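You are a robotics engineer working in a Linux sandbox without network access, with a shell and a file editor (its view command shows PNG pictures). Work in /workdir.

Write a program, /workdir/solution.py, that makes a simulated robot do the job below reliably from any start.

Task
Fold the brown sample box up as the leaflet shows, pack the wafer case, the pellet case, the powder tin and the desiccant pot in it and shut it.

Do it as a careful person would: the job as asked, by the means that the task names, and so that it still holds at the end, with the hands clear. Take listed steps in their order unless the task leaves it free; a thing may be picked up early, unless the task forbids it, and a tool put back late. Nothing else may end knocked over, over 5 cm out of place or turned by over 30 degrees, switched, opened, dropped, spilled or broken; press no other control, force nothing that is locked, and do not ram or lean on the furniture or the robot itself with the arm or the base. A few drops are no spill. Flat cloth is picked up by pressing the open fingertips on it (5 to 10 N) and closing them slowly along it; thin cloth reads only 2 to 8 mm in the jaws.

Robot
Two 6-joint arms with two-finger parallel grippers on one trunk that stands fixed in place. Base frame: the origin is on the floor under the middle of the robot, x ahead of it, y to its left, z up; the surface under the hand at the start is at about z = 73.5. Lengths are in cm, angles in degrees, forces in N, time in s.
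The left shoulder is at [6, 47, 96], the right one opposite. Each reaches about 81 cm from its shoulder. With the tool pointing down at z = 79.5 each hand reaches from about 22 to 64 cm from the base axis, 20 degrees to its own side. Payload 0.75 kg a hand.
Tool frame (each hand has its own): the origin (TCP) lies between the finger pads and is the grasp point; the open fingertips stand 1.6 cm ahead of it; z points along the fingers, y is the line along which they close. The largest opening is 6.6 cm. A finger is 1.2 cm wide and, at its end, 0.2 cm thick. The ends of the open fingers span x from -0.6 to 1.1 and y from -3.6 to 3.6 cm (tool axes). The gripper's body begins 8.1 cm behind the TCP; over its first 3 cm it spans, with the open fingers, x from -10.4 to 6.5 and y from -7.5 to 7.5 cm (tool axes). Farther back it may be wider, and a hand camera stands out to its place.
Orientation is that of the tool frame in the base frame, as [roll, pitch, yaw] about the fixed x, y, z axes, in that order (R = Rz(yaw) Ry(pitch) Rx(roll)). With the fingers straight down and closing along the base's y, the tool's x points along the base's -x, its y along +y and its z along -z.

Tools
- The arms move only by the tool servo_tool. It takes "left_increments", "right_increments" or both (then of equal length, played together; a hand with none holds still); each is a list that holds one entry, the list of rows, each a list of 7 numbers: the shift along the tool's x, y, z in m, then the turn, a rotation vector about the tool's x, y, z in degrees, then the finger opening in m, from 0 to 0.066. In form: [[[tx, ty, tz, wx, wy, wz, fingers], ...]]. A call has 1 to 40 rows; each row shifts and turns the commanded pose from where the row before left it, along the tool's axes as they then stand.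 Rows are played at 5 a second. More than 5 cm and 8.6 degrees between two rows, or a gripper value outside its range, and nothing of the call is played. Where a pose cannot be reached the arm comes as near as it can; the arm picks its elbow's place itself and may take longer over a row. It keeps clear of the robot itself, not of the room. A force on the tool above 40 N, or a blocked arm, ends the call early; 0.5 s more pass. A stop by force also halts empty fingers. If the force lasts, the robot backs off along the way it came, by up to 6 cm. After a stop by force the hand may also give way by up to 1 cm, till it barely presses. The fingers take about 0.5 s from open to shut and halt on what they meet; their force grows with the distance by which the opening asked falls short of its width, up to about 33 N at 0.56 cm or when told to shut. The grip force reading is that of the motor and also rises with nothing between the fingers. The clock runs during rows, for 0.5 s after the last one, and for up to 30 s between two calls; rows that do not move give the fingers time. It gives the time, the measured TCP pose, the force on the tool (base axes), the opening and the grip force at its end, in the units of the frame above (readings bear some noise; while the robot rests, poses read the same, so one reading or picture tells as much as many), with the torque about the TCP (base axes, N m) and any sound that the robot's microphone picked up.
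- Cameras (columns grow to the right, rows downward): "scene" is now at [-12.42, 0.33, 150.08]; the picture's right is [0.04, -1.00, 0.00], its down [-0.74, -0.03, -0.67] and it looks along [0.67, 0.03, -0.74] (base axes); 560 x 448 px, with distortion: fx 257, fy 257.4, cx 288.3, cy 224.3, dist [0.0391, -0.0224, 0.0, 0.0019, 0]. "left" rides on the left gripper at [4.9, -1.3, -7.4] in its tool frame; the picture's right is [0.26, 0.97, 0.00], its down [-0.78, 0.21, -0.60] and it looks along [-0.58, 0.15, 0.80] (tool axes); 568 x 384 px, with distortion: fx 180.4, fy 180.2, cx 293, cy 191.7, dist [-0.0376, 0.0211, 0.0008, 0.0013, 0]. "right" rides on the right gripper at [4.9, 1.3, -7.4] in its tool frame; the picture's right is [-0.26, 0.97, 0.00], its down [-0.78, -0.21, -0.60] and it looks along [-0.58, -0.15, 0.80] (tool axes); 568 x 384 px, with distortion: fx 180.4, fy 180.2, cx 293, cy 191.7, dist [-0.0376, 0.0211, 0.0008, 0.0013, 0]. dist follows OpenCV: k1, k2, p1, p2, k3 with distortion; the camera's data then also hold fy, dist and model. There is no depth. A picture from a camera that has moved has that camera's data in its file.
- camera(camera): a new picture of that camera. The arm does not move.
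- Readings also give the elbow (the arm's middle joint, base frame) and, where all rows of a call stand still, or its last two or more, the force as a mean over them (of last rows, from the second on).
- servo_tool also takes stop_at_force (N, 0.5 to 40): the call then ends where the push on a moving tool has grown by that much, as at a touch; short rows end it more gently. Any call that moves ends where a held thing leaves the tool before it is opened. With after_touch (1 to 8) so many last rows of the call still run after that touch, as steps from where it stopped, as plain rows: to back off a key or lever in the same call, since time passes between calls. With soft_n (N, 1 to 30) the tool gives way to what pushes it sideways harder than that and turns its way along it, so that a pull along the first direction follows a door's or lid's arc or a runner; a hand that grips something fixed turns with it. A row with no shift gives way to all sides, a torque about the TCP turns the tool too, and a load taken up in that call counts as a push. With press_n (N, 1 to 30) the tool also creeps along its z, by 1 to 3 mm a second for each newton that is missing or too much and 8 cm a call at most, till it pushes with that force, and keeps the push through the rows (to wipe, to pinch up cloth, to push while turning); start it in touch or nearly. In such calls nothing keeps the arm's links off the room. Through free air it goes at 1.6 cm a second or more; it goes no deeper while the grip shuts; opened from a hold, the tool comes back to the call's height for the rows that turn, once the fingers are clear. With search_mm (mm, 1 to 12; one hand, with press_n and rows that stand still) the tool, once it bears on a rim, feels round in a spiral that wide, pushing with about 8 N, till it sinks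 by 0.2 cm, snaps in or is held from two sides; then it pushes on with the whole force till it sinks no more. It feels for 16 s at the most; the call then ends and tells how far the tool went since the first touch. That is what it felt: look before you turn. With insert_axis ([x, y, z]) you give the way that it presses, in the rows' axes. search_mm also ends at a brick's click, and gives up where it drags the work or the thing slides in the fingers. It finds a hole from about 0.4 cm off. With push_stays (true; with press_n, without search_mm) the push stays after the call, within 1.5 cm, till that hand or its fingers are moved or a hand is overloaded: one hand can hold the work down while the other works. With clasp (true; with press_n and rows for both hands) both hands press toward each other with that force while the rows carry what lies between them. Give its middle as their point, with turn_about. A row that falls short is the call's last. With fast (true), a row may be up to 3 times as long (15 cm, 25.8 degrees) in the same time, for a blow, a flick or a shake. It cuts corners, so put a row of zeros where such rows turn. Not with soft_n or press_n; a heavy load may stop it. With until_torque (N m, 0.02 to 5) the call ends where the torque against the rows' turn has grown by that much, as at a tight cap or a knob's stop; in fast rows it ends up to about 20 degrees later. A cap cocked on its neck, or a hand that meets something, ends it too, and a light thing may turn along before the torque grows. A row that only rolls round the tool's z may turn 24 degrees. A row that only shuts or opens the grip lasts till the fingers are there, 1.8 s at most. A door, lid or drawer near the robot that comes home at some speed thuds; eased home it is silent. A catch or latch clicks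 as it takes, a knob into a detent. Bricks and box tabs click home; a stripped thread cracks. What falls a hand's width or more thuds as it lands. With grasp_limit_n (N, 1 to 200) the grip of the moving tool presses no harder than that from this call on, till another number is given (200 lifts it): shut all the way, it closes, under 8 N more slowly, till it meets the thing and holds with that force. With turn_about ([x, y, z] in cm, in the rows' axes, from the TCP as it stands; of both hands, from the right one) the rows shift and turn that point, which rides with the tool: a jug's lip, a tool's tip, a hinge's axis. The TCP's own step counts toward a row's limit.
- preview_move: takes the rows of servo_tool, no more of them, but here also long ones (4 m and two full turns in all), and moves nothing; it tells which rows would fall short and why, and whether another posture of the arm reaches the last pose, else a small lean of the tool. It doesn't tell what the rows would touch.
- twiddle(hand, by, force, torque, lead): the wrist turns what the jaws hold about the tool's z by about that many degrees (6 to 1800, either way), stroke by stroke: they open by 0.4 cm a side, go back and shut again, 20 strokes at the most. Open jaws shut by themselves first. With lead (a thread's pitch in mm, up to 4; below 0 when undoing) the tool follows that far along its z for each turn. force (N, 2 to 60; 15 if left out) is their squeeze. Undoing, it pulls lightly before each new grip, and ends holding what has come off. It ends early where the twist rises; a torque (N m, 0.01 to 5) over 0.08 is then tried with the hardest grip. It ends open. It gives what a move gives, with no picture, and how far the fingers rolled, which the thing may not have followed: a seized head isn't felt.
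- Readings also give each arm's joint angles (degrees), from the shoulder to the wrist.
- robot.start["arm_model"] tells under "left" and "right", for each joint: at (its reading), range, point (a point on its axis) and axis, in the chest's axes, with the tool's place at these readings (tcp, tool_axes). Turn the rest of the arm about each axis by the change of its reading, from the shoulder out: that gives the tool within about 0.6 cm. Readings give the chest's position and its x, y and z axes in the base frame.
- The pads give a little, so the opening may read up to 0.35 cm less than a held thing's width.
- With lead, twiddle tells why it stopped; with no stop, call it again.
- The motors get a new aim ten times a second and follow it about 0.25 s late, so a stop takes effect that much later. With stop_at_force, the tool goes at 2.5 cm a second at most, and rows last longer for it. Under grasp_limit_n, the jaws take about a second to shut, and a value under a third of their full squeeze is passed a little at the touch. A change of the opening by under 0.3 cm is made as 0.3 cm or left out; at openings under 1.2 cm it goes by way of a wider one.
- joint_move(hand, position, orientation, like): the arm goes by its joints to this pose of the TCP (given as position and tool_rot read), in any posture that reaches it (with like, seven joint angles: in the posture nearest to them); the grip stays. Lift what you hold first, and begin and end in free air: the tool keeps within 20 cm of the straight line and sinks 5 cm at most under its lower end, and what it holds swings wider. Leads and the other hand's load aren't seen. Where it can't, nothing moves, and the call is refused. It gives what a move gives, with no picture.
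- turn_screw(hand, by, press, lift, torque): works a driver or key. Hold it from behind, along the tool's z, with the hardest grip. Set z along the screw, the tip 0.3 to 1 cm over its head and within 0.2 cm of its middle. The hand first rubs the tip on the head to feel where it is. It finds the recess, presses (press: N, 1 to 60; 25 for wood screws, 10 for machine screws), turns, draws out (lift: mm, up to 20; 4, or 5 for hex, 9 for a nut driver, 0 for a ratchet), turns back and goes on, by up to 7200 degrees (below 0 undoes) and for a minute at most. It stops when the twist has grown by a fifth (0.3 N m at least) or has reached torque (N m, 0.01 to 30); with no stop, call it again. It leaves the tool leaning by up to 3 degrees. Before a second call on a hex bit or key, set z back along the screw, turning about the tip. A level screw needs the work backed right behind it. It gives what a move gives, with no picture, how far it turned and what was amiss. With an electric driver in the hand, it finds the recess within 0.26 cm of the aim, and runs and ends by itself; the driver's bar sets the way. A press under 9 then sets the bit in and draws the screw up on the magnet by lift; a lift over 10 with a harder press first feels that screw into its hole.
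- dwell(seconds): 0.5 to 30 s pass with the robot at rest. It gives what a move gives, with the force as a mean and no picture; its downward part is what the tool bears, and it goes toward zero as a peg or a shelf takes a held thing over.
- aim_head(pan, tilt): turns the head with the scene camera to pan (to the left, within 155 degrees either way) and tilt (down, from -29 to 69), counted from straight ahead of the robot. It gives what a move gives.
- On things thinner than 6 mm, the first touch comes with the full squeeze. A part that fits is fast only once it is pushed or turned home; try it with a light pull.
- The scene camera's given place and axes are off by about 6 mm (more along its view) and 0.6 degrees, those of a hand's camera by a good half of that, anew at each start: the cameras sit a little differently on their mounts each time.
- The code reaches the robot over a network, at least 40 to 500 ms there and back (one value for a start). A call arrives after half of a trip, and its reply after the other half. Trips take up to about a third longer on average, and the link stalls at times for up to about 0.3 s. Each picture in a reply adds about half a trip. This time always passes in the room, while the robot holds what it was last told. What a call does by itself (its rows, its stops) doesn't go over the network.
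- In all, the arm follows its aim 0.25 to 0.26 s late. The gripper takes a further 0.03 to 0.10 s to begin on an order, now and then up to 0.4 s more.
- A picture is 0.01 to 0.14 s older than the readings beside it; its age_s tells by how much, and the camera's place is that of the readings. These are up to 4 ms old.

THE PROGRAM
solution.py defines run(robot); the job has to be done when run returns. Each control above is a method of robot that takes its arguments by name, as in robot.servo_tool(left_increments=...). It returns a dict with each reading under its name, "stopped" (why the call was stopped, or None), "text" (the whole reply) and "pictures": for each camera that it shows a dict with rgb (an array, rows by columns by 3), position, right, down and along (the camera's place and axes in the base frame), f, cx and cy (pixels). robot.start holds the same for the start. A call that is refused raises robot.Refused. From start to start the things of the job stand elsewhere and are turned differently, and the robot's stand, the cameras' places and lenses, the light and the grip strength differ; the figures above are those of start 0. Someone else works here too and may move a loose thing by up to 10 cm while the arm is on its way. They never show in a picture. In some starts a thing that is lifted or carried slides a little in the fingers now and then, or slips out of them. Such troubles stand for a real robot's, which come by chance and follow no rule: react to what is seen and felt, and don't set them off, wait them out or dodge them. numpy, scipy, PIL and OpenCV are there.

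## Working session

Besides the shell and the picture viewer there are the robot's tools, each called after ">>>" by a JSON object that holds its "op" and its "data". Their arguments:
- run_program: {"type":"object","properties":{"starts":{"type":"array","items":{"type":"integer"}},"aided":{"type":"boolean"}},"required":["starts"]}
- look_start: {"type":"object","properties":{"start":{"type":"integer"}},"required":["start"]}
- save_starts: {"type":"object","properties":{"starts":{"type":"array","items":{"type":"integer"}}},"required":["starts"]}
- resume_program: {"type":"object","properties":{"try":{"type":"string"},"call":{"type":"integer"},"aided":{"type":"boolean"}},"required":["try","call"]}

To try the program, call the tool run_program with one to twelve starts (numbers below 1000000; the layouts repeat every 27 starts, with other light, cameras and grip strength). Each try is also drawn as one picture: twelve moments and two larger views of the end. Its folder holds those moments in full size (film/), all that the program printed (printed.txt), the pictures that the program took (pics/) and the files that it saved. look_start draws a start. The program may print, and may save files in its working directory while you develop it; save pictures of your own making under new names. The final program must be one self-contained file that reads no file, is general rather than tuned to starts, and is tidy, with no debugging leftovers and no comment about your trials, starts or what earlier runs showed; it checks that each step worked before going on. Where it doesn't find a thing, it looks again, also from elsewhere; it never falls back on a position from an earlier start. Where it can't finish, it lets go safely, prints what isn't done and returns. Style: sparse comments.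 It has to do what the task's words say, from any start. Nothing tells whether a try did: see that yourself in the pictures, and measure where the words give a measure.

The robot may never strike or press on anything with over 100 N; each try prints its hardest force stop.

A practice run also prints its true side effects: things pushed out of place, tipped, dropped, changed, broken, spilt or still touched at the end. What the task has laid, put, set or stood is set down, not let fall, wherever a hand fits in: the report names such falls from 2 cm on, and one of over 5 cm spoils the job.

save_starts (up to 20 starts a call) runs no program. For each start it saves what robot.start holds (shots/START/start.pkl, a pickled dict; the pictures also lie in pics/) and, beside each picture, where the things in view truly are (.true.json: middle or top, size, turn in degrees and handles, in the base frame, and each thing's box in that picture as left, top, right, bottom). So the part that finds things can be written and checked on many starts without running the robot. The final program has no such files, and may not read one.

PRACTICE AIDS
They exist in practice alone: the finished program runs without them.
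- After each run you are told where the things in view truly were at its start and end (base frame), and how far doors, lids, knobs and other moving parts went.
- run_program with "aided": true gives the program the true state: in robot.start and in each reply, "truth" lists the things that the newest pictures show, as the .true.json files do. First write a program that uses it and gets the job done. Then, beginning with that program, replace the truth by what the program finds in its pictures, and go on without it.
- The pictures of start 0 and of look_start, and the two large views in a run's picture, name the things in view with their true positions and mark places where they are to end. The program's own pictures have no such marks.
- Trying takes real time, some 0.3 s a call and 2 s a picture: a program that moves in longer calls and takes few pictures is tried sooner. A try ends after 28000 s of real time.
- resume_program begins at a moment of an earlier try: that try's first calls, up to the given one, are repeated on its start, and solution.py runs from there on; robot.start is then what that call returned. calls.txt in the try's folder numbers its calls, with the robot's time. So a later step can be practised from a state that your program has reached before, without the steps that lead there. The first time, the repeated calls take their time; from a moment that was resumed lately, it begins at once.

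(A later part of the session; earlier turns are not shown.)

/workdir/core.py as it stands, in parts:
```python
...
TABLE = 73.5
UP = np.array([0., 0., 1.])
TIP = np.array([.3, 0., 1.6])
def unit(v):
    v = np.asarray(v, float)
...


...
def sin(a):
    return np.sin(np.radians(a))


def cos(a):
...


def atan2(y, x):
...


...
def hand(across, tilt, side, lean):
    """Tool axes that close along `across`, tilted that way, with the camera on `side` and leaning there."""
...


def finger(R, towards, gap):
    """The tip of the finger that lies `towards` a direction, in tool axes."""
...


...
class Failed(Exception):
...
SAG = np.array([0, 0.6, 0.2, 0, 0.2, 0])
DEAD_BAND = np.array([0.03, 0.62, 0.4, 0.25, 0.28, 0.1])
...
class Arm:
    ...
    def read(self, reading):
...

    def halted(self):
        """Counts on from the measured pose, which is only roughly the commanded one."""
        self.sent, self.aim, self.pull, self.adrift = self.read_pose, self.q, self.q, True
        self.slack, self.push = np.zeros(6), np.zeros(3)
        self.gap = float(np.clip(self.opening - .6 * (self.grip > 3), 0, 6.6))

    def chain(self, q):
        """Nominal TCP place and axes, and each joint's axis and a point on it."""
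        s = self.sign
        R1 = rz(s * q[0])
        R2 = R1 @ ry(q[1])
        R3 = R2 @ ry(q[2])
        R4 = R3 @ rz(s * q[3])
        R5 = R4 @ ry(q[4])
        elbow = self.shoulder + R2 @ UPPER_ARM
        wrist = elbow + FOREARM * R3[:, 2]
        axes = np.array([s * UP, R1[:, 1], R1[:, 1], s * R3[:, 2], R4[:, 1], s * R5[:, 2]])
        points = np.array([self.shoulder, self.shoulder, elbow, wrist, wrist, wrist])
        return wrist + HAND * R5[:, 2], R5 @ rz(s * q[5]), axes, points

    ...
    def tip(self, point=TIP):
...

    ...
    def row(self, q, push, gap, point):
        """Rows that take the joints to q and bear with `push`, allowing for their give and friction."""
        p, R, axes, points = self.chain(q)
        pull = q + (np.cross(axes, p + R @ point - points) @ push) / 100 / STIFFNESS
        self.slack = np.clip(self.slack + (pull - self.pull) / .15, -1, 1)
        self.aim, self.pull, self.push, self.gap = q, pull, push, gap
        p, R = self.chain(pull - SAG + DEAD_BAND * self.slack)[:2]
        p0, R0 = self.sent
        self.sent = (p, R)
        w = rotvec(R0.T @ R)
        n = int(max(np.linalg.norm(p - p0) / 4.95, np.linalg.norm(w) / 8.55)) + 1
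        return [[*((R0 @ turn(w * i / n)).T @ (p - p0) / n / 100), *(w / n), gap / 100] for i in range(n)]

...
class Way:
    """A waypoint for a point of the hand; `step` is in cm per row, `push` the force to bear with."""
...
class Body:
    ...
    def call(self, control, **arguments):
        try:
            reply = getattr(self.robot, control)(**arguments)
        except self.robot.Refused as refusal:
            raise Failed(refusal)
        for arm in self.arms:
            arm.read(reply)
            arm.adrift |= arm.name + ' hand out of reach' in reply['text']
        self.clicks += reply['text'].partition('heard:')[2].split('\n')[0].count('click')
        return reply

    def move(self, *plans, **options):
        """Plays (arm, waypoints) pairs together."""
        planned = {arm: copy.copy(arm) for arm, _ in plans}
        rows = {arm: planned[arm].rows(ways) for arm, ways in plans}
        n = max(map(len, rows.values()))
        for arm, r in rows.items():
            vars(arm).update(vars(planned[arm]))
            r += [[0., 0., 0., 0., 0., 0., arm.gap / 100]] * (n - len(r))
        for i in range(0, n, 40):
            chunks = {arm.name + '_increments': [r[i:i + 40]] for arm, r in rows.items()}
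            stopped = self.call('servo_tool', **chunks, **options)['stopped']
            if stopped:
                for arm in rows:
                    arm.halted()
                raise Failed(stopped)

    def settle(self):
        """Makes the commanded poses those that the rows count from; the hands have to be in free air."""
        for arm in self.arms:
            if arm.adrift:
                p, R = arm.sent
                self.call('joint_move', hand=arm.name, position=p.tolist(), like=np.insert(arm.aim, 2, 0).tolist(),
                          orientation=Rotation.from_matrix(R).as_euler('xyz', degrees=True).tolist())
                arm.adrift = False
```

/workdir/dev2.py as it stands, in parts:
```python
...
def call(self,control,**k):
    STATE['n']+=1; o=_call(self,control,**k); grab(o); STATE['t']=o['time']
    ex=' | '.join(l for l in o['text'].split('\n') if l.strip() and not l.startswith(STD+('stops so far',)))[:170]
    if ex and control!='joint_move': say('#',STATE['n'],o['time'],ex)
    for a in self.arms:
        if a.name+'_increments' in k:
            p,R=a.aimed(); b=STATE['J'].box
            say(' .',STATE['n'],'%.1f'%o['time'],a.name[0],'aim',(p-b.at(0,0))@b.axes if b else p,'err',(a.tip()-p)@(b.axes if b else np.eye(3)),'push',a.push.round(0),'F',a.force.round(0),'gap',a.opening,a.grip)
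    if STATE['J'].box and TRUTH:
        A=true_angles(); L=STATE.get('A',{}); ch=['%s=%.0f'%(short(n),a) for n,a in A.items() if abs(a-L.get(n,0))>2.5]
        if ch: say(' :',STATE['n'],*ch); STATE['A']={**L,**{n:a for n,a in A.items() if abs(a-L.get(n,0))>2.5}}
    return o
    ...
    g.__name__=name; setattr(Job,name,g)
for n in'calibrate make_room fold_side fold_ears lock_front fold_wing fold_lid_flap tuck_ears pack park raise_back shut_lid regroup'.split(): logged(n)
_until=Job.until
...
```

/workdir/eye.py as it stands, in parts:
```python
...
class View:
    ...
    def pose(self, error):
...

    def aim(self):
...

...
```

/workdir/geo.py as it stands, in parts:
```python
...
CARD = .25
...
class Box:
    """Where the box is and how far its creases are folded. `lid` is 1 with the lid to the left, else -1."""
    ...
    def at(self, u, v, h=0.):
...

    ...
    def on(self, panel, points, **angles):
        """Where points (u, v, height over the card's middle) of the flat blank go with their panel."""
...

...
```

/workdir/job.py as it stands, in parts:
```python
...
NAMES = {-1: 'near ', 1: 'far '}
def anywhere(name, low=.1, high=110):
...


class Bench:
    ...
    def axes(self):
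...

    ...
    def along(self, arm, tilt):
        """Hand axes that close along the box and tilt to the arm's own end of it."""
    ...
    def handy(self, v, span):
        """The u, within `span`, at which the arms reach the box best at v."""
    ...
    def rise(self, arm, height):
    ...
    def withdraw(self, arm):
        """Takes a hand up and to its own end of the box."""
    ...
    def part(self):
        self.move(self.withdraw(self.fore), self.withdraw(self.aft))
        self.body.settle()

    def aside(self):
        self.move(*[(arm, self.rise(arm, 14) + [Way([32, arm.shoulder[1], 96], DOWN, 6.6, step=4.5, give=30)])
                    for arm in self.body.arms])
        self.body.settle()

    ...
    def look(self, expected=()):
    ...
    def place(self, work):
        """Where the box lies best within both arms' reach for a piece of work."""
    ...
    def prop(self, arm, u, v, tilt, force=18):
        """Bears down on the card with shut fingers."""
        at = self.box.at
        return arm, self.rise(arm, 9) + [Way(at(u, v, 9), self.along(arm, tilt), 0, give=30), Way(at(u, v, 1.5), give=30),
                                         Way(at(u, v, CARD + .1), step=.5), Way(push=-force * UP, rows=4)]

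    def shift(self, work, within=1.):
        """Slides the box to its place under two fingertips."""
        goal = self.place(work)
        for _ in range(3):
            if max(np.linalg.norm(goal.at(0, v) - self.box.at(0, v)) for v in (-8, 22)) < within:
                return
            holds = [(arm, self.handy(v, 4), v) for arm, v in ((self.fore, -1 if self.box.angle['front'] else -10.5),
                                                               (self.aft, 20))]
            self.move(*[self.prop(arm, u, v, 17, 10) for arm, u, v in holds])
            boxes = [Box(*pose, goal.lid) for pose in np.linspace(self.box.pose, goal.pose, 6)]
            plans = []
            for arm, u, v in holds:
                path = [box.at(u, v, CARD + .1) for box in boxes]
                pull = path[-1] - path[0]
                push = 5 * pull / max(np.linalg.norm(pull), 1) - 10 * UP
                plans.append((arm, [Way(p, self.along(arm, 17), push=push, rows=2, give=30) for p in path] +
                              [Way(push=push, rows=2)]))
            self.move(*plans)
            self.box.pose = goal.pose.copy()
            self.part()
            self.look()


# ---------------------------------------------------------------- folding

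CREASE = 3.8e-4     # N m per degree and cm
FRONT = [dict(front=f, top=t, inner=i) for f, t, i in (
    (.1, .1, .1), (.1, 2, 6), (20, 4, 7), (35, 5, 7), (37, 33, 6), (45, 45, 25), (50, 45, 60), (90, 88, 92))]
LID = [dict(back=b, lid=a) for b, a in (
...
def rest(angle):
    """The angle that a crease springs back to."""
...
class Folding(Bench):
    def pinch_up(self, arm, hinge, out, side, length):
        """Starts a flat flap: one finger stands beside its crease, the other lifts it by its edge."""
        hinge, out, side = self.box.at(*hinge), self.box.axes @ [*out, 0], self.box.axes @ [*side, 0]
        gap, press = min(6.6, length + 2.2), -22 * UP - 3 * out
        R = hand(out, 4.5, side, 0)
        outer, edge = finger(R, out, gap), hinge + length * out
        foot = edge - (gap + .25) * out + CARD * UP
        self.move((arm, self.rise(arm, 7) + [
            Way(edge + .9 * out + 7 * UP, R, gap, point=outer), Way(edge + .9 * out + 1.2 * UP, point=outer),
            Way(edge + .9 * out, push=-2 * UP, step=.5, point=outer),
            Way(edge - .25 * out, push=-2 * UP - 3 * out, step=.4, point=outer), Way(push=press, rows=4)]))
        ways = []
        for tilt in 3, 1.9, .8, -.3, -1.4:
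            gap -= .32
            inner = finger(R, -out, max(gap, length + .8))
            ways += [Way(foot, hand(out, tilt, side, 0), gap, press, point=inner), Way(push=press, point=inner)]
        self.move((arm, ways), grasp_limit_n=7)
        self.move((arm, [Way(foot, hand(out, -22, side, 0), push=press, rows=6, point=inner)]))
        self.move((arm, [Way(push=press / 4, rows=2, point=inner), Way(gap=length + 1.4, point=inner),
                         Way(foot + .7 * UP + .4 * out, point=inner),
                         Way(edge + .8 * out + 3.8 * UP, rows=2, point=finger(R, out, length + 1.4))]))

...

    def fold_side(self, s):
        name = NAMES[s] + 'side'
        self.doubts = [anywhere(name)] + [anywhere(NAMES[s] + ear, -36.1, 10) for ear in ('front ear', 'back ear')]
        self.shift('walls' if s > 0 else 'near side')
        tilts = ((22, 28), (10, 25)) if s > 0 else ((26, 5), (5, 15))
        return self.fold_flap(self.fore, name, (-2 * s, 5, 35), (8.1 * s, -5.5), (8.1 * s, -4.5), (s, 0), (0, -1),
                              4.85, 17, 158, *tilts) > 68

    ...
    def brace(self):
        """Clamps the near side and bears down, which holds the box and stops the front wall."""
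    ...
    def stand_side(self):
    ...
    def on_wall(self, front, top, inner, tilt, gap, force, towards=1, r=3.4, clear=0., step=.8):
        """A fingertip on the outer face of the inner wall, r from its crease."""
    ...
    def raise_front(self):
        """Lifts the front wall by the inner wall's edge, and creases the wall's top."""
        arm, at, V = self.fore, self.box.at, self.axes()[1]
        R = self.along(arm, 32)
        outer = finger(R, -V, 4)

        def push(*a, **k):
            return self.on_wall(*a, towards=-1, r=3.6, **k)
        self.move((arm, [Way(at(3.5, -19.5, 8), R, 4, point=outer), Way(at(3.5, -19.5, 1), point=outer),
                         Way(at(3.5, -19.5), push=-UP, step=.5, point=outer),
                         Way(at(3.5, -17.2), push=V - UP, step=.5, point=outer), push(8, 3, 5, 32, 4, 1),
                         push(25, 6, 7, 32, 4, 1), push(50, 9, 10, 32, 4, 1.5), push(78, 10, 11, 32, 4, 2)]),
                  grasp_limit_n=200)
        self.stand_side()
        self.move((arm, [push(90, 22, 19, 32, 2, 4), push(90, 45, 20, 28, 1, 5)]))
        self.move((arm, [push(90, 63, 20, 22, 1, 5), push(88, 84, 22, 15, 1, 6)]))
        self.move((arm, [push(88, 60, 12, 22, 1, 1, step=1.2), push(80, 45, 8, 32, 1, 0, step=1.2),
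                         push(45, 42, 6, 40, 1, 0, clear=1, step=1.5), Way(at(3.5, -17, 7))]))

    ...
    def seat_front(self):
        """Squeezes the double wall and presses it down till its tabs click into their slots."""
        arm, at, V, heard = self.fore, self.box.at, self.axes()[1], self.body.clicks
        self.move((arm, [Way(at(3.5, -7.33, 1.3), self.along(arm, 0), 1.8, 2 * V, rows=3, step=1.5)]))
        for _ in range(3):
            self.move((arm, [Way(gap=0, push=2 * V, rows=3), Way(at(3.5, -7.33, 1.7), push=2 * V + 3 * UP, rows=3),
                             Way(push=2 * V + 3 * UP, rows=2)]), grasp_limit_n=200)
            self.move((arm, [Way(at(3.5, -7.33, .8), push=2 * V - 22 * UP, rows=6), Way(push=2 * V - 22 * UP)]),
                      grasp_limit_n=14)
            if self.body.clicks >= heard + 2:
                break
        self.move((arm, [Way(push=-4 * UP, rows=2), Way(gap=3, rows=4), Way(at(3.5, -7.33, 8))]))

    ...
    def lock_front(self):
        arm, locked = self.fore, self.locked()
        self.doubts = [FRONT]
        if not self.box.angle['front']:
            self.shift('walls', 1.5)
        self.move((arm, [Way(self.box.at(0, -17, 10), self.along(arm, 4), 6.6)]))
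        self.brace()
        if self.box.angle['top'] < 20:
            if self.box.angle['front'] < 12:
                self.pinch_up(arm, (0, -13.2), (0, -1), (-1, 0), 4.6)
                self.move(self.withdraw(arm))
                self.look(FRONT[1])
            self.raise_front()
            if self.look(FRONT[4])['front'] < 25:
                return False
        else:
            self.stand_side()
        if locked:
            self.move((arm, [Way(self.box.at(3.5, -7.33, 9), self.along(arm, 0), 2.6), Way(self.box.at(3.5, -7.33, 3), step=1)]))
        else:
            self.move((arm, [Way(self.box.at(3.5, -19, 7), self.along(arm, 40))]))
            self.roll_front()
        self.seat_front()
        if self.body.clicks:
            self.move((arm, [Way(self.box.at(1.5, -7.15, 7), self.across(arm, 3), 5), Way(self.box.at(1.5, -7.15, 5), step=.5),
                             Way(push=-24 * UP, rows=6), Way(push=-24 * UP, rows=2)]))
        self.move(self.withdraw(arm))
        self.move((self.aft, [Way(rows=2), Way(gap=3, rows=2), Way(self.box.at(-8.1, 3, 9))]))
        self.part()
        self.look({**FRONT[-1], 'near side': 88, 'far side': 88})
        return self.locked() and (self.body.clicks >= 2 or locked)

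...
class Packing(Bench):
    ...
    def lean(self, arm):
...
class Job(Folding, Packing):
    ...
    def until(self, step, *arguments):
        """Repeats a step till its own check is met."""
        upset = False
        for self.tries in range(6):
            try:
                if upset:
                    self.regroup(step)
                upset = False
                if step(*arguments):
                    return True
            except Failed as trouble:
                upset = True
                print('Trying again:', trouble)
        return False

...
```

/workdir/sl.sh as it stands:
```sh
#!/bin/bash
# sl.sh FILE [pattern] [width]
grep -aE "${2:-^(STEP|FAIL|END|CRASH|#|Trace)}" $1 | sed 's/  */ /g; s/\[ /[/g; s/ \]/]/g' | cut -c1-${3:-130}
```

```bash
cd /workdir && cat > ed.py <<'EOF'
def sub(f,a,b,n=1):
    s=open(f).read(); assert s.count(a)==n,(f,a,s.count(a)); open(f,'w').write(s.replace(a,b))
def cut(f,a,b,new):
    """replace from the start of a up to (not including) b"""
    s=open(f).read(); assert s.count(a)==1,(a,s.count(a)); i=s.index(a); j=s.index(b,i); open(f,'w').write(s[:i]+new+s[j:])
EOF
python3 - <<'EOF'
from ed import *
sub('core.py','self.slack, self.push = np.zeros(6), np.zeros(3)','self.slack, self.bias, self.push = np.zeros(6), np.zeros(6), np.zeros(3)')
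sub('core.py','''    def chain(self, q):''','''    def trim(self):
        """Makes up for what the hand, at rest in free air, is off its aim."""
        self.bias = self.bias + self.aim - self.q

    def chain(self, q):''')
sub('core.py','pull - SAG + DEAD_BAND * self.slack)','pull - SAG + DEAD_BAND * self.slack + self.bias)')
cut('core.py','    def move(self, *plans, **options):','    def settle(self):','''    def move(self, *plans, firm=False, **options):
        """Plays (arm, waypoints) pairs together. A `firm` move may end in a stop by force."""
        planned = {arm: copy.copy(arm) for arm, _ in plans}
        rows = {arm: planned[arm].rows(ways) for arm, ways in plans}
        n = max(map(len, rows.values()))
        for arm, r in rows.items():
            vars(arm).update(vars(planned[arm]))
            r += [[0., 0., 0., 0., 0., 0., arm.gap / 100]] * (n - len(r))
        for i in range(0, n, 40):
            chunks = {arm.name + '_increments': [r[i:i + 40]] for arm, r in rows.items()}
            stopped = self.call('servo_tool', **chunks, **options)['stopped']
            if stopped:
                for arm in self.arms:
                    arm.halted()
                if firm:
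                    break
                raise Failed(stopped)

''')
sub('core.py','''        for arm in self.arms:
            if arm.adrift:''','''        for arm in self.arms:
            arm.bias = np.zeros(6)
            if arm.adrift:''')
sub('job.py','self.move(self.withdraw(self.fore), self.withdraw(self.aft))','self.move(self.withdraw(self.fore), self.withdraw(self.aft), grasp_limit_n=200)')
sub('job.py','''                    for arm in self.body.arms])
        self.body.settle()''','''                    for arm in self.body.arms], grasp_limit_n=200)
        self.body.settle()''')
sub('job.py','''        return arm, self.rise(arm, 9) + [Way(at(u, v, 9), self.along(arm, tilt), 0, give=30), Way(at(u, v, 1.5), give=30),
                                         Way(at(u, v, CARD + .1), step=.5), Way(push=-force * UP, rows=4)]
''','''        return arm, self.rise(arm, 9) + [Way(at(u, v, 9), self.along(arm, tilt), 0, give=30), Way(rows=2),
                                         Way(at(u, v, 1.5), give=30), Way(at(u, v, CARD + .1), step=.5),
                                         Way(push=-force * UP, rows=4)]
''')
cut('job.py','    def shift(self, work, within=1.):','# ---------------------------------------------------------------- folding','''    def shift(self, work, within=1.):
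        """Slides the box to its place under two fingertips. An arm that pushes outward jams if it bears hard."""
        goal = self.place(work)
        for _ in range(3):
            if max(np.linalg.norm(goal.at(0, v) - self.box.at(0, v)) for v in (-8, 22)) < within:
                return
            holds = [(arm, self.handy(v, 4), v) for arm, v in ((self.fore, -1 if self.box.angle['front'] else -10.5),
                                                               (self.aft, 20))]
            self.move(*[self.prop(arm, u, v, 17, 7) for arm, u, v in holds])
            boxes = [Box(*pose, goal.lid) for pose in np.linspace(self.box.pose, goal.pose, 6)]
            plans = []
            for arm, u, v in holds:
                path = [box.at(u, v, arm.tip()[2] - TABLE) for box in boxes]
                pull = (path[-1] - path[0]) / max(np.linalg.norm(path[-1] - path[0]), 1)
                push = (7 - 3 * pull @ unit(path[0] - arm.shoulder)) * (.6 * pull - UP)
                plans.append((arm, [Way(p, self.along(arm, 17), push=push, rows=2, give=30) for p in path] +
                              [Way(push=push, rows=2)]))
            self.move(*plans)
            self.box.pose = goal.pose.copy()
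            self.part()
            self.look()


''')
sub('job.py','(.1, .1, .1), (.1, 2, 6),','(.1, .1, .1), (.1, 4, 8),')
cut('job.py','    def pinch_up(self','    def fold_side(self, s):','''    def pinch_up(self, arm, hinge, out, side, length, angle):
        """One finger stands beside a flat flap's crease, the other takes it by its edge, and the hand tips over."""
        hinge, out, side = self.box.at(*hinge), self.box.axes @ [*out, 0], self.box.axes @ [*side, 0]
        gap, press = min(6.6, length + 2.2), -16 * UP
        R, beside = hand(out, 5.5, side, 0), hinge + (length + .45) * out
        outer, inner = finger(R, out, gap), finger(R, -out, gap)
        self.move((arm, self.rise(arm, 7) + [Way(beside + 7 * UP, R, gap, point=outer), Way(beside + 1.6 * UP, point=outer),
                                             Way(beside + .8 * UP, step=.4, point=outer)]))
        arm.trim()
        self.move((arm, [Way(beside, step=.3, point=outer), Way(push=press, rows=4, point=outer)]))

        # The outer fingertip has to skim the table, to meet an edge that is so thin.
        table, tilt = arm.tip(outer), -.5
        foot = table - gap * out + CARD * UP
        for _ in range(4):
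            self.move((arm, [Way(foot, hand(out, tilt, side, 0), push=press, rows=3, point=inner)]))
            foot, excess = arm.tip(inner), arm.tip(outer)[2] - table[2] - .1
            if abs(excess) < .05:
                break
            tilt += atan2(excess, gap)
        self.move((arm, [Way(gap=length - .4, push=press), Way(push=press, rows=5)]), grasp_limit_n=7)
        if arm.grip > 3:
            tilt = -atan2(length * sin(angle), arm.opening - length + length * cos(angle))
            inner = finger(R, -out, arm.opening)
            self.move((arm, [Way(arm.tip(inner), hand(out, tilt, side, 0), push=press, rows=8, point=inner)]))
        held, foot = arm.grip > 3, arm.tip(inner)
        self.move((arm, [Way(push=press / 4, rows=2, point=inner), Way(gap=length + 1.6, point=inner),
                         Way(foot + UP + .4 * out, point=inner), Way(foot + 3 * UP + 1.5 * out, rows=2, point=inner)]))
        return held

    def start_flap(self, arm, started, *where):
        """Creases a flat flap, so that its edge stays off the table; `started` is how it then stands."""
        for _ in range(3):
            if sum(self.box.angle[name] for name in started) > 7:
                break
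            held = self.pinch_up(arm, *where)
            self.part()
            self.look(started if held else ())
        return sum(self.box.angle[name] for name in started) > 7

    def go_under(self, arm, edge, out, R, gap, low=0.):
        """Brings the outer fingertip near a raised edge, and gives the ways that take it underneath."""
        outer, spot = finger(R, out, gap), edge - (.7 * (edge[2] - TABLE) - low) * UP
        self.move((arm, [Way(spot + 1.2 * out + 6 * UP, R, gap, point=outer), Way(spot + 1.2 * out + 1.5 * UP, point=outer),
                         Way(spot + 1.2 * out + .7 * UP, step=.4, point=outer)]))
        arm.trim()
        return [Way(spot + 1.2 * out, step=.35, point=outer), Way(spot - .7 * out, push=-1.5 * out, step=.5, point=outer)]

    def sweep(self, arm, name, hinge, out, side, length, width, top, early, late):
        """Bends a started flap over to `top` degrees; `early` and `late` are the hand's tilt and lean."""
        hinge, out, side = self.box.at(*hinge), self.box.axes @ [*out, 0], self.box.axes @ [*side, 0]
        R, S = (hand(out, tilt, side, lean) for tilt, lean in (early, late))
        start, low = min(self.box.angle[name], 40), .45 * sin(early[1])
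        gap = 4 * (start < 40)
        outer = finger(R, out, gap)

        def arc(a, R=None, step=.8, effort=1., r=length - 1.1):
            normal = cos(a) * UP - sin(a) * out
            force = effort * CREASE * width * (a - rest(a) + 8.4) / (r if a > 70 else length) * 100
            return Way(hinge + (.12 + low * abs(cos(a))) * UP + r * (cos(a) * out + sin(a) * UP) - .12 * normal, R,
                       push=force * normal, step=step, point=outer)
        ways = self.go_under(arm, hinge + length * (cos(start) * out + sin(start) * UP), out, R, gap, low)
        self.move((arm, ways + [arc(22, step=.5, r=length - .9), arc(38, step=.6), arc(60, S, .6)]))
        self.move((arm, [arc(a) for a in np.linspace(60, top, 7)[1:]] + [arc(top)]), firm=True)
        back = [arc(a, step=1.5, effort=k) for a, k in zip(np.linspace(top, rest(top) - 25, 5)[1:], (.6, .3, 0, 0))]
        self.move((arm, back + [Way(back[-1].p + 5 * UP, point=outer)]))

    def fold_flap(self, arm, name, prop, pinch_at, hinge, out, side, length, width, top, early, late):
        """Starts a flap if it lies flat, then bends it far enough over to stand by itself; gives its angle."""
        if not self.start_flap(arm, {name: 14}, pinch_at, out, side, length, 37):
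            return 0
        A = self.box.axes
        over = self.box.at(*np.add(hinge, np.multiply(out, length + 1)), 7)
        self.move((arm, [Way(over, hand(A @ [*out, 0], early[0], A @ [*side, 0], early[1]))]))
        self.move(self.prop(self.aft if arm is self.fore else self.fore, *prop))
        self.sweep(arm, name, hinge, out, side, length, width, top, early, late)
        self.move(self.withdraw(arm))
        self.part()
        return self.look({name: rest(top - 8)})[name]

''')
sub('job.py','4.85, 17, 158, *tilts','4.85, 17, 156, *tilts')
cut('job.py','''        arm, at, V = self.fore, self.box.at, self.axes()[1]
        R = self.along(arm, 32)''','        self.stand_side()\n        self.move((arm, [push(90, 22','''        arm, at, V = self.fore, self.box.at, self.axes()[1]

        def push(*a, **k):
            return self.on_wall(*a, towards=-1, r=3.6, **k)
        ways = self.go_under(arm, self.box.on('inner', [3.5, -17.8, -CARD / 2]), -V, self.along(arm, 32), 4)
        self.move((arm, ways + [push(8, 4, 8, 32, 4, 1), push(25, 6, 8, 32, 4, 1), push(50, 9, 10, 32, 4, 1.5),
                                push(78, 10, 11, 32, 4, 2)]))
''')
cut('job.py','''        self.doubts = [FRONT]
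''','''            self.raise_front()''','''        self.doubts = [FRONT] + [anywhere(side + 'side', 45, 100) for side in NAMES.values()]
        if self.box.angle['front'] < 12:
            self.shift('walls', 1.5)
            if not self.start_flap(arm, FRONT[1], (0, -13.2), (0, -1), (-1, 0), 4.6, 46):
                return False
        self.move((arm, [Way(self.box.at(3.5, -19, 10), self.along(arm, 32))]))
        self.brace()
        if self.box.angle['top'] < 20:
''')
sub('job.py','''Way(push=2 * V - 22 * UP)]),
                      grasp_limit_n=14)''','''Way(push=2 * V - 22 * UP)]),
                      firm=True, grasp_limit_n=14)''')
sub('job.py','Way(push=-24 * UP, rows=6), Way(push=-24 * UP, rows=2)]))','Way(push=-24 * UP, rows=6), Way(push=-24 * UP, rows=2)]), firm=True)')
sub('job.py','for self.tries in range(6):','for self.tries in range(7):')
sub('dev2.py',"'calibrate make_room","'calibrate pinch_up make_room")
EOF
python3 mk2.py && (STOP=fold_wing,1 python3 mk2.py; python3 sim2.py 1 > /tmp/o1.txt 2>&1 & python3 sim2.py 0 > /tmp/o0.txt 2>&1; wait); tail -n 3 /tmp/o1.txt /tmp/o0.txt; ./sl.sh /tmp/m1/log.txt | tail -22; grep -a -m1 -A16 "STEP pinch" /tmp/m0/log.txt | sed 's/  */ /g' | cut -c1-130
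```

```text
==> /tmp/o1.txt <==
END 1 340 79

==> /tmp/o0.txt <==
END 0 286 59
# 17 17.4 LIMIT left [33. 11. 131. -26. 13. -33.]
# 23 21.6 HITS {'right q1': 67}
STEP make_room call 30 t 27.8
STEP park wafer case call 34 t 32.0
STEP park powder tin call 42 t 48.0
STEP park desiccant pot call 50 t 63.4
STEP fold_side -1 call 60 t 79.8
# 61 83.5 HITS {'right q1': 69}
# 62 87.0 LIMIT right [52. 71. 35. 13. 55. 48.] HITS {'right q1': 71}
STEP pinch_up 37 call 72 t 98.4
STEP fold_side 1 call 94 t 143.2
STEP pinch_up 37 call 100 t 152.7
# 102 159.1 HITS {'right q1': 68}
# 112 174.6 HITS {'right q1': 68}
# 115 184.5 HITS {'right q1': 67}
STEP fold_ears back call 122 t 196.7
STEP fold_ears front call 132 t 225.2
STEP lock_front call 144 t 262.3
STEP pinch_up 46 call 150 t 271.8
# 175 317.3 heard: click, click | HITS {'CLICK': 0}
# 179 330.1 HITS {'~bracket-rails': 0.0}
END 339.8 front=90 top=90 inner=90 back=0 lid=-0 flap=0 nS=90 nFE=89 nBE=80 nW=-0 fS=90 fFE=89 fBE=82 fW=-0 pel[-11.9 59. 0.9] des
STEP pinch_up 37 call 50 t 53.5
 . 51 57.8 l aim [-10.12 -5.5 1.12] err [-0. -0. -0.] push [0. 0. 0.] F [ 2. -4. 9.] gap 6.6 0.0
 . 52 59.9 l aim [-10.12 -5.5 0.32] err [-0.04 -0.05 -0.06] push [ 0. 0. -16.] F [ 2. -3. 25.] gap 6.59 -0.9
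 . 53 61.2 l aim [-10.14 -5.55 0.23] err [-0.02 -0.06 -0.03] push [ 0. 0. -16.] F [-14. 19. 22.] gap 6.59 -0.4
 . 54 62.5 l aim [-10.15 -5.63 0.1 ] err [0. 0.01 0. ] push [ 0. 0. -16.] F [ 13. -18. 10.] gap 6.6 0.1
 . 55 64.4 l aim [-10.15 -5.63 0.1 ] err [ 0.06 -0.02 0. ] push [ 0. 0. -16.] F [ 9. -12. 10.] gap 5.9 7.0
 . 56 66.7 l aim [-9.68 -5.65 1.67] err [-0.63 0.06 -0.2 ] push [ 0. 0. -16.] F [-25. 23. 22.] gap 4.56 6.4
 : 56 nS=31
 . 57 68.6 l aim [-11.82 -5.58 4.44] err [-0. 0. 0.] push [0. 0. 0.] F [ 18. -18. -7.] gap 6.45 -0.0
 : 57 nS=12
 . 58 72.3 l aim [ -3.67 -12. 12. ] err [0. 0. 0.] push [0. 0. 0.] F [ 17. -11. -2.] gap 6.45 0.0
 . 58 72.3 r aim [-4.46 24. 12. ] err [-0.01 -0.04 0.01] push [0. 0. 0.] F [-17. -8. 2.] gap 0.0 0.0
LOOK 61 3 0.94 [44.6 3.2 0.1] d [-0. 0. 0.1] nS=9/10 nFE=0/0 nBE=0/-0
 . 62 75.8 l aim [-13.95 -4.5 7. ] err [-0. 0. -0.] push [0. 0. 0.] F [ 1. -3. 11.] gap 6.45 0.0
 : 62 nS=9
 . 63 80.3 r aim [2. 5. 0.35] err [-0.05 0.06 -0.06] push [ 0. 0. -18.] F [ 2. 1. 25.] gap -0.06 -3.3
 . 64 82.0 l aim [-12.29 -4.5 1.85] err [-0.04 -0.08 -0.05] push [0. 0. 0.] F [-1. 1. 10.] gap 4.0 -0.0
```

```bash
cd /workdir && python3 - <<'EOF'
from ed import *
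sub('dev2.py',"'gap',a.opening,a.grip)","'gap',a.opening,a.grip,'z',*['%.2f'%(a.tip(TIP+[0,y*a.opening/2,0])[2]-TABLE) for y in(-1,1)])")
EOF
python3 mk2.py
```

```text
(no output)
```

>>> {"op": "run_program", "data": {"starts": [54,55,58,69], "aided": true}}

```text
start 54: the program ran to its end; ended at 1441 s after 665 calls; force stops 0; side effects: none; picture: runs/037_start54/film.png
truly, at the start (base frame, cm): brown sample box middle [45.7, 13.6, 73.6], turned -169.0 degrees; wafer case middle [57.3, 34.9, 74.4], turned 119.0 degrees; brown sample box inside top [45.8, 13.4, 73.8], turned -169.0 degrees; pellet case middle [50.2, 45.5, 74.4], turned 161.0 degrees; powder tin middle [55.1, -35.3, 74.5], turned -173.0 degrees; desiccant pot middle [42.0, -20.1, 74.5], turned 95.0 degrees; brown sample box inner wall middle [42.7, 28.8, 73.6], turned to 0.0 degrees (shut 90.0, open 0.0); brown sample box wall top middle [43.3, 26.1, 73.6], turned to -0.0 degrees (shut 90.0, open 0.0); brown sample box front wall middle [43.8, 23.4, 73.6], turned to -0.0 degrees (shut 90.0, open 0.0); brown sample box left front ear middle [54.1, 25.6, 73.6], turned to -0.0 degrees (shut 90.0, open 0.0); brown sample box right front ear middle [33.4, 21.6, 73.6], turned to -0.0 degrees (shut 90.0, open 0.0); brown sample box right back ear middle [37.3, 1.7, 73.6], turned to 0.0 degrees (shut 90.0, open 0.0); brown sample box right lid wing middle [40.2, -7.8, 73.6], turned to 0.0 degrees (shut 90.0, open 0.0); brown sample box left side middle [56.1, 15.6, 73.6], turned to -0.0 degrees (shut 90.0, open 0.0); brown sample box right side middle [35.4, 11.5, 73.6], turned to -0.0 degrees (shut 90.0, open 0.0); brown sample box lid middle [49.5, -5.7, 73.6],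 turned to 0.0 degrees (shut 90.0, open 0.0)
truly, at the end (base frame, cm): brown sample box middle [42.4, 12.5, 73.7], turned 172.0 degrees; wafer case middle [57.3, 34.9, 74.4], turned 119.0 degrees; brown sample box inside top [42.4, 12.3, 73.8], turned 172.0 degrees; pellet case middle [50.2, 45.5, 74.4], turned 161.0 degrees; powder tin middle [55.1, -35.3, 74.5], turned -173.0 degrees; desiccant pot middle [41.7, -35.3, 74.5], turned 77.0 degrees; brown sample box wall top middle [43.5, 19.7, 78.5], turned to 90.5 degrees (shut 90.0, open 0.0); brown sample box front wall middle [43.6, 20.1, 76.1], turned to 89.4 degrees (shut 90.0, open 0.0); brown sample box inner wall middle [43.5, 19.4, 76.1], turned to 88.6 degrees (shut 90.0, open 0.0); column lid middle [56.1, 69.5, 74.5], turned -180.0 degrees; brown sample box lid flap middle [38.2, -15.9, 73.7], turned to 0.5 degrees (shut 90.0, open 0.0); relief valve middle [63.0, 61.5, 75.5], turned -180.0 degrees; brown sample box right side middle [34.4, 13.7, 76.1], turned to 90.2 degrees (shut 90.0, open 0.0)
truly, parts that move: brown sample box inner wall turns from 90 (shut) to 0 (open) degrees: 0 at the start, -1.2 to 108.6 on the way, 88.6 at the end; brown sample box wall top turns from 90 (shut) to 0 (open) degrees: -0 at the start, -0 to 97.7 on the way, 90.5 at the end; brown sample box front wall turns from 90 (shut) to 0 (open) degrees: -0 at the start, -0.1 to 90.5 on the way, 89.4 at the end; brown sample box left front ear turns from 90 (shut) to 0 (open) degrees: -0 at the start, -19.5 to 158.9 on the way, 89.6 at the end; brown sample box right front ear turns from 90 (shut) to 0 (open) degrees: -0 at the start, -50 to 157.6 on the way, 89.6 at the end; brown sample box right back ear turns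 from 90 (shut) to 0 (open) degrees: 0 at the start, -49.9 to 168.2 on the way, 87.2 at the end; brown sample box right lid wing turns from 90 (shut) to 0 (open) degrees: 0 at the start, 0 to 0.9 on the way, 0.9 at the end; brown sample box left side turns from 90 (shut) to 0 (open) degrees: -0 at the start, -0 to 144.1 on the way, 89.2 at the end
Not done: fold the far wing up; fold the near wing up; fold the flap up; square the back ears; pack the wafer case; pack the pellet case; pack the powder tin; pack the desiccant pot; raise the back wall; shut the lid

start 55: the program ran to its end; ended at 717 s after 385 calls; force stops 0; side effects: none; picture: runs/037_start55/film.png
truly, at the start (base frame, cm): brown sample box middle [46.7, 19.8, 73.6], turned -1.0 degrees; wafer case middle [31.0, 33.3, 74.4], turned -71.0 degrees; brown sample box inside top [46.7, 20.0, 73.8], turned -1.0 degrees; pellet case middle [34.4, 54.0, 74.4], turned 169.0 degrees; powder tin middle [48.7, -22.9, 74.5], turned -118.0 degrees; desiccant pot middle [34.0, 2.4, 74.5], turned 149.0 degrees; brown sample box left front ear middle [36.1, 9.7, 73.6], turned to -0.0 degrees (shut 90.0, open 0.0); brown sample box inner wall middle [46.5, 4.3, 73.6], turned to 0.0 degrees (shut 90.0, open 0.0); brown sample box left lid wing middle [37.5, 39.8, 73.6], turned to 0.0 degrees (shut 90.0, open 0.0); brown sample box wall top middle [46.6, 7.0, 73.6], turned to -0.0 degrees (shut 90.0, open 0.0); brown sample box front wall middle [46.6, 9.7, 73.6], turned to -0.0 degrees (shut 90.0, open 0.0); brown sample box lid flap middle [47.1, 48.5, 73.6], turned to 0.0 degrees (shut 90.0, open 0.0); brown sample box lid middle [47.0, 39.4, 73.6], turned to 0.0 degrees (shut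 90.0, open 0.0); brown sample box left back ear middle [36.3, 29.9, 73.6], turned to 0.0 degrees (shut 90.0, open 0.0); brown sample box left side middle [36.2, 19.9, 73.6], turned to -0.0 degrees (shut 90.0, open 0.0); brown sample box back wall middle [46.9, 29.9, 73.6], turned to -0.0 degrees (shut 90.0, open 0.0)
truly, at the end (base frame, cm): brown sample box middle [43.0, -5.9, 73.7], turned -4.0 degrees; wafer case middle [44.1, 57.8, 74.4], turned 14.0 degrees; brown sample box inside top [43.1, -5.8, 73.8], turned -4.0 degrees; pellet case middle [34.4, 54.0, 74.4], turned 169.0 degrees; powder tin middle [51.0, -30.5, 74.5], turned -127.0 degrees; desiccant pot middle [37.5, -34.2, 74.5], turned 110.0 degrees; brown sample box lid flap middle [45.2, 22.7, 73.7], turned to 0.4 degrees (shut 90.0, open 0.0); brown sample box inner wall middle [41.9, -21.4, 73.7], turned to 0.2 degrees (shut 90.0, open 0.0); brown sample box wall top middle [42.1, -18.7, 73.7], turned to 0.4 degrees (shut 90.0, open 0.0); brown sample box left front ear middle [32.6, -15.2, 75.8], turned to -24.3 degrees (shut 90.0, open 0.0); brown sample box left lid wing middle [35.0, 14.6, 73.7], turned to 0.6 degrees (shut 90.0, open 0.0); brown sample box front wall middle [42.3, -16.0, 73.7], turned to 0.1 degrees (shut 90.0, open 0.0); brown sample box lid middle [44.5, 13.6, 73.7], turned to 0.0 degrees (shut 90.0, open 0.0); brown sample box right front ear middle [52.8, -16.9, 73.7], turned to 0.9 degrees (shut 90.0, open 0.0)
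truly, parts that move: brown sample box left front ear turns from 90 (shut) to 0 (open) degrees: -0 at the start, -41.1 to 0.1 on the way, -24.3 at the end; brown sample box inner wall turns from 90 (shut) to 0 (open) degrees: 0 at the start, 0 to 0.3 on the way, 0.2 at the end; brown sample box left lid wing turns from 90 (shut) to 0 (open) degrees: 0 at the start, 0 to 0.7 on the way, 0.6 at the end; brown sample box wall top turns from 90 (shut) to 0 (open) degrees: -0 at the start, -0.2 to 0.5 on the way, 0.4 at the end; brown sample box front wall turns from 90 (shut) to 0 (open) degrees: -0 at the start, -0.1 to 0.4 on the way, 0.1 at the end; brown sample box lid flap turns from 90 (shut) to 0 (open) degrees: 0 at the start, 0 to 0.6 on the way, 0.4 at the end; brown sample box lid turns from 90 (shut) to 0 (open) degrees: 0 at the start, -0.1 to 0.1 on the way, 0 at the end; brown sample box left back ear turns from 90 (shut) to 0 (open) degrees: 0 at the start, -41 to 0.2 on the way, -27.9 at the end
Not done: fold the far side up; fold the back ears in; fold the front ears in; lock the front wall; fold the far wing up; fold the near wing up; fold the flap up; square the back ears; pack the wafer case; pack the pellet case; pack the powder tin; pack the desiccant pot; raise the back wall; shut the lid

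start 58: the program ran to its end; ended at 1374 s after 632 calls; force stops 0; side effects: none; picture: runs/037_start58/film.png
truly, at the start (base frame, cm): brown sample box middle [44.4, 3.1, 73.6], turned 31.0 degrees; wafer case middle [62.8, 38.1, 74.4], turned 130.0 degrees; brown sample box inside top [44.4, 3.3, 73.8], turned 31.0 degrees; pellet case middle [52.8, 53.3, 74.4], turned 126.0 degrees; powder tin middle [49.0, -32.5, 74.5], turned 89.0 degrees; desiccant pot middle [42.7, -25.6, 74.5], turned 63.0 degrees; brown sample box left front ear middle [40.7, -11.1, 73.6], turned to -0.0 degrees (shut 90.0, open 0.0); brown sample box left side middle [35.4, -2.3, 73.6], turned to 0.0 degrees (shut 90.0, open 0.0); brown sample box front wall middle [49.6, -5.5, 73.6], turned to -0.0 degrees (shut 90.0, open 0.0); brown sample box wall top middle [51.0, -7.8, 73.6], turned to -0.0 degrees (shut 90.0, open 0.0); brown sample box inner wall middle [52.4, -10.2, 73.6], turned to 0.0 degrees (shut 90.0, open 0.0); brown sample box left back ear middle [30.3, 6.3, 73.6], turned to 0.0 degrees (shut 90.0, open 0.0); brown sample box right lid wing middle [42.4, 25.1, 73.6], turned to 0.0 degrees (shut 90.0, open 0.0); brown sample box right front ear middle [58.8, -0.2, 73.6], turned to -0.0 degrees (shut 90.0, open 0.0); brown sample box lid flap middle [29.7, 27.8, 73.6], turned to 0.0 degrees (shut 90.0, open 0.0); brown sample box lid middle [34.4, 20.0, 73.6], turned to -0.0 degrees (shut 90.0, open 0.0)
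truly, at the end (base frame, cm): brown sample box middle [43.7, -15.4, 73.7], turned 1.0 degrees; wafer case middle [62.8, 38.1, 74.4], turned 130.0 degrees; brown sample box inside top [43.7, -15.3, 73.8], turned 1.0 degrees; pellet case middle [52.8, 53.3, 74.4], turned 126.0 degrees; powder tin middle [49.0, -32.5, 74.5], turned 89.0 degrees; desiccant pot middle [38.8, -33.8, 74.5], turned 54.0 degrees; brown sample box wall top middle [43.9, -22.8, 78.5], turned to 86.4 degrees (shut 90.0, open 0.0); brown sample box front wall middle [43.9, -23.1, 76.1], turned to 89.4 degrees (shut 90.0, open 0.0); brown sample box inner wall middle [43.9, -22.4, 76.1], turned to 92.7 degrees (shut 90.0, open 0.0); brown sample box right front ear middle [49.1, -22.7, 76.1], turned to 89.6 degrees (shut 90.0, open 0.0); brown sample box left side middle [35.6, -15.6, 76.1], turned to 90.1 degrees (shut 90.0, open 0.0); brown sample box lid flap middle [43.2, 13.3, 73.7], turned to 0.6 degrees (shut 90.0, open 0.0); brown sample box right side middle [51.9, -15.3, 76.1], turned to 89.0 degrees (shut 90.0, open 0.0); column lid middle [56.1, 74.5, 74.5], turned 180.0 degrees; brown sample box left back ear middle [38.2, -8.1, 76.0], turned to 86.8 degrees (shut 90.0, open 0.0)
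truly, parts that move: brown sample box left front ear turns from 90 (shut) to 0 (open) degrees: -0 at the start, -39 to 158.6 on the way, 89.6 at the end; brown sample box left side turns from 90 (shut) to 0 (open) degrees: 0 at the start, 0 to 150.9 on the way, 90.1 at the end; brown sample box front wall turns from 90 (shut) to 0 (open) degrees: -0 at the start, -0.2 to 90.5 on the way, 89.4 at the end; brown sample box wall top turns from 90 (shut) to 0 (open) degrees: -0 at the start, -0 to 89 on the way, 86.4 at the end; brown sample box inner wall turns from 90 (shut) to 0 (open) degrees: 0 at the start, -1.5 to 102 on the way, 92.7 at the end; brown sample box left back ear turns from 90 (shut) to 0 (open) degrees: 0 at the start, -38.9 to 167.1 on the way, 86.8 at the end; brown sample box right lid wing turns from 90 (shut) to 0 (open) degrees: 0 at the start, 0 to 172 on the way, 93.9 at the end; brown sample box right front ear turns from 90 (shut) to 0 (open) degrees: -0 at the start, -17 to 154.7 on the way, 89.6 at the end
Not done: fold the near wing up; fold the flap up; square the back ears; pack the wafer case; pack the pellet case; pack the powder tin; pack the desiccant pot; raise the back wall; shut the lid

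start 69: the program ran to its end; ended at 2054 s after 922 calls; force stops 1, the hardest at 40 N; side effects: none; picture: runs/037_start69/film.png
truly, at the start (base frame, cm): brown sample box middle [40.6, 3.1, 73.6], turned 9.0 degrees; wafer case middle [54.0, 37.8, 74.4], turned 139.0 degrees; brown sample box inside top [40.5, 3.2, 73.8], turned 9.0 degrees; pellet case middle [41.7, 45.6, 74.4], turned 145.0 degrees; powder tin middle [70.8, -23.6, 74.5], turned 25.0 degrees; desiccant pot middle [34.7, -21.2, 74.5], turned -125.0 degrees; brown sample box lid flap middle [35.9, 31.4, 73.6], turned to 0.0 degrees (shut 90.0, open 0.0); brown sample box right lid wing middle [46.8, 24.3, 73.6], turned to 0.0 degrees (shut 90.0, open 0.0); brown sample box lid middle [37.4, 22.4, 73.6], turned to 0.0 degrees (shut 90.0, open 0.0); brown sample box left front ear middle [31.8, -8.7, 73.6], turned to -0.0 degrees (shut 90.0, open 0.0); brown sample box left side middle [30.1, 1.4, 73.6], turned to 0.0 degrees (shut 90.0, open 0.0); brown sample box left lid wing middle [28.0, 21.2, 73.6], turned to 0.0 degrees (shut 90.0, open 0.0); brown sample box back wall middle [38.9, 13.0, 73.6], turned to -0.0 degrees (shut 90.0, open 0.0); brown sample box right back ear middle [49.4, 14.6, 73.6], turned to 0.0 degrees (shut 90.0, open 0.0); brown sample box front wall middle [42.2, -6.9, 73.6], turned to -0.0 degrees (shut 90.0, open 0.0); brown sample box wall top middle [42.6, -9.6, 73.6], turned to -0.0 degrees (shut 90.0, open 0.0)
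truly, at the end (base frame, cm): brown sample box middle [42.1, -4.4, 73.6], turned 1.0 degrees; column lid middle [56.1, 69.5, 74.5], turned 180.0 degrees; relief valve middle [63.0, 61.5, 75.5], turned 180.0 degrees; brown sample box wall top middle [42.2, -11.7, 78.4], turned to 92.1 degrees (shut 90.0, open 0.0); brown sample box front wall middle [42.2, -12.1, 76.1], turned to 89.4 degrees (shut 90.0, open 0.0); brown sample box inner wall middle [42.2, -11.4, 76.1], turned to 87.5 degrees (shut 90.0, open 0.0); brown sample box lid flap middle [42.2, -10.9, 76.4], turned to 86.1 degrees (shut 90.0, open 0.0)
truly, parts that move: brown sample box lid flap turns from 90 (shut) to 0 (open) degrees: 0 at the start, 0 to 114.9 on the way, 86.1 at the end; brown sample box right lid wing turns from 90 (shut) to 0 (open) degrees: 0 at the start, 0 to 172 on the way, 93.1 at the end; brown sample box lid turns from 90 (shut) to 0 (open) degrees: 0 at the start, -0.2 to 93.1 on the way, 93 at the end; brown sample box left front ear turns from 90 (shut) to 0 (open) degrees: -0 at the start, -43.3 to 159.3 on the way, 90 at the end; brown sample box left side turns from 90 (shut) to 0 (open) degrees: 0 at the start, 0 to 152.1 on the way, 89.5 at the end; brown sample box left lid wing turns from 90 (shut) to 0 (open) degrees: 0 at the start, 0 to 172 on the way, 93.7 at the end; brown sample box back wall turns from 90 (shut) to 0 (open) degrees: -0 at the start, -0.2 to 90.5 on the way, 87.4 at the end; brown sample box right back ear turns from 90 (shut) to 0 (open) degrees: 0 at the start, -22.3 to 165 on the way, 89.4 at the end
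The box is folded, packed and shut.
```

```bash
cd /workdir && cat > pin.py <<'EOF'
import sys,re,glob
for f in sorted(glob.glob('/workdir/runs/%s*/log.txt'%sys.argv[1])):
    L=open(f).read().split('\n'); print(f.split('/')[-2]); step=None; res={}
    for i,l in enumerate(L):
        if l.startswith('STEP') and 'pinch' not in l: step=' '.join(l.split()[1:-4])
        if l.startswith('STEP pinch'):
            B=[]
            for m in L[i+1:]:
                if m.startswith('LOOK'): break
                B.append(m)
            a=[float(x) for m in B if m.startswith(' :') for k,x in re.findall(r'(\w+)=(-?\d+)',m) if k in('nS','fS','nW','fW','flap','inner')]
            res.setdefault(step,[]).append('%s:%s'%(l.split()[-3],'%d'%max(a) if a else '-'))
    for k,v in res.items(): print('  ',k,*v[:12],len(v))
EOF
python3 pin.py 037
```

```text
037_start54
   fold_side -1 56:- 68:- 79:- 90:- 102:- 114:- 125:- 136:6 148:44 9
   fold_side 1 176:- 187:- 198:- 215:- 228:- 239:- 251:- 262:- 273:- 284:10 10
   lock_front 334:14 1
   fold_wing 1 392:- 405:- 416:- 439:- 451:- 462:- 480:- 491:- 504:- 517:- 529:- 540:- 21
037_start55
   fold_side -1 72:- 83:14 2
   fold_side 1 111:- 122:- 134:- 152:- 164:- 175:- 192:- 203:- 214:- 232:- 243:- 253:- 21
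037_start58
   fold_side -1 56:3 67:42 2
   fold_side 1 96:- 107:- 118:- 130:12 4
   lock_front 181:- 192:14 2
   fold_wing 1 249:- 260:- 272:- 303:- 314:- 325:14 6
   fold_wing -1 359:- 370:- 381:- 398:- 409:- 421:- 432:- 443:- 454:- 471:- 482:- 493:- 21
037_start69
   fold_side -1 50:- 61:- 72:14 3
   fold_side 1 101:- 113:- 124:- 141:- 152:- 163:- 174:- 185:- 197:- 208:13 10
   lock_front 259:15 1
   fold_wing 1 315:- 326:- 337:- 354:- 365:- 376:- 393:- 406:- 417:- 434:- 445:- 456:- 13
   fold_wing -1 513:- 524:- 535:- 547:- 558:- 569:- 598:- 609:- 620:- 643:- 654:- 665:- 19
   fold_lid_flap 781:5 792:44 2
```

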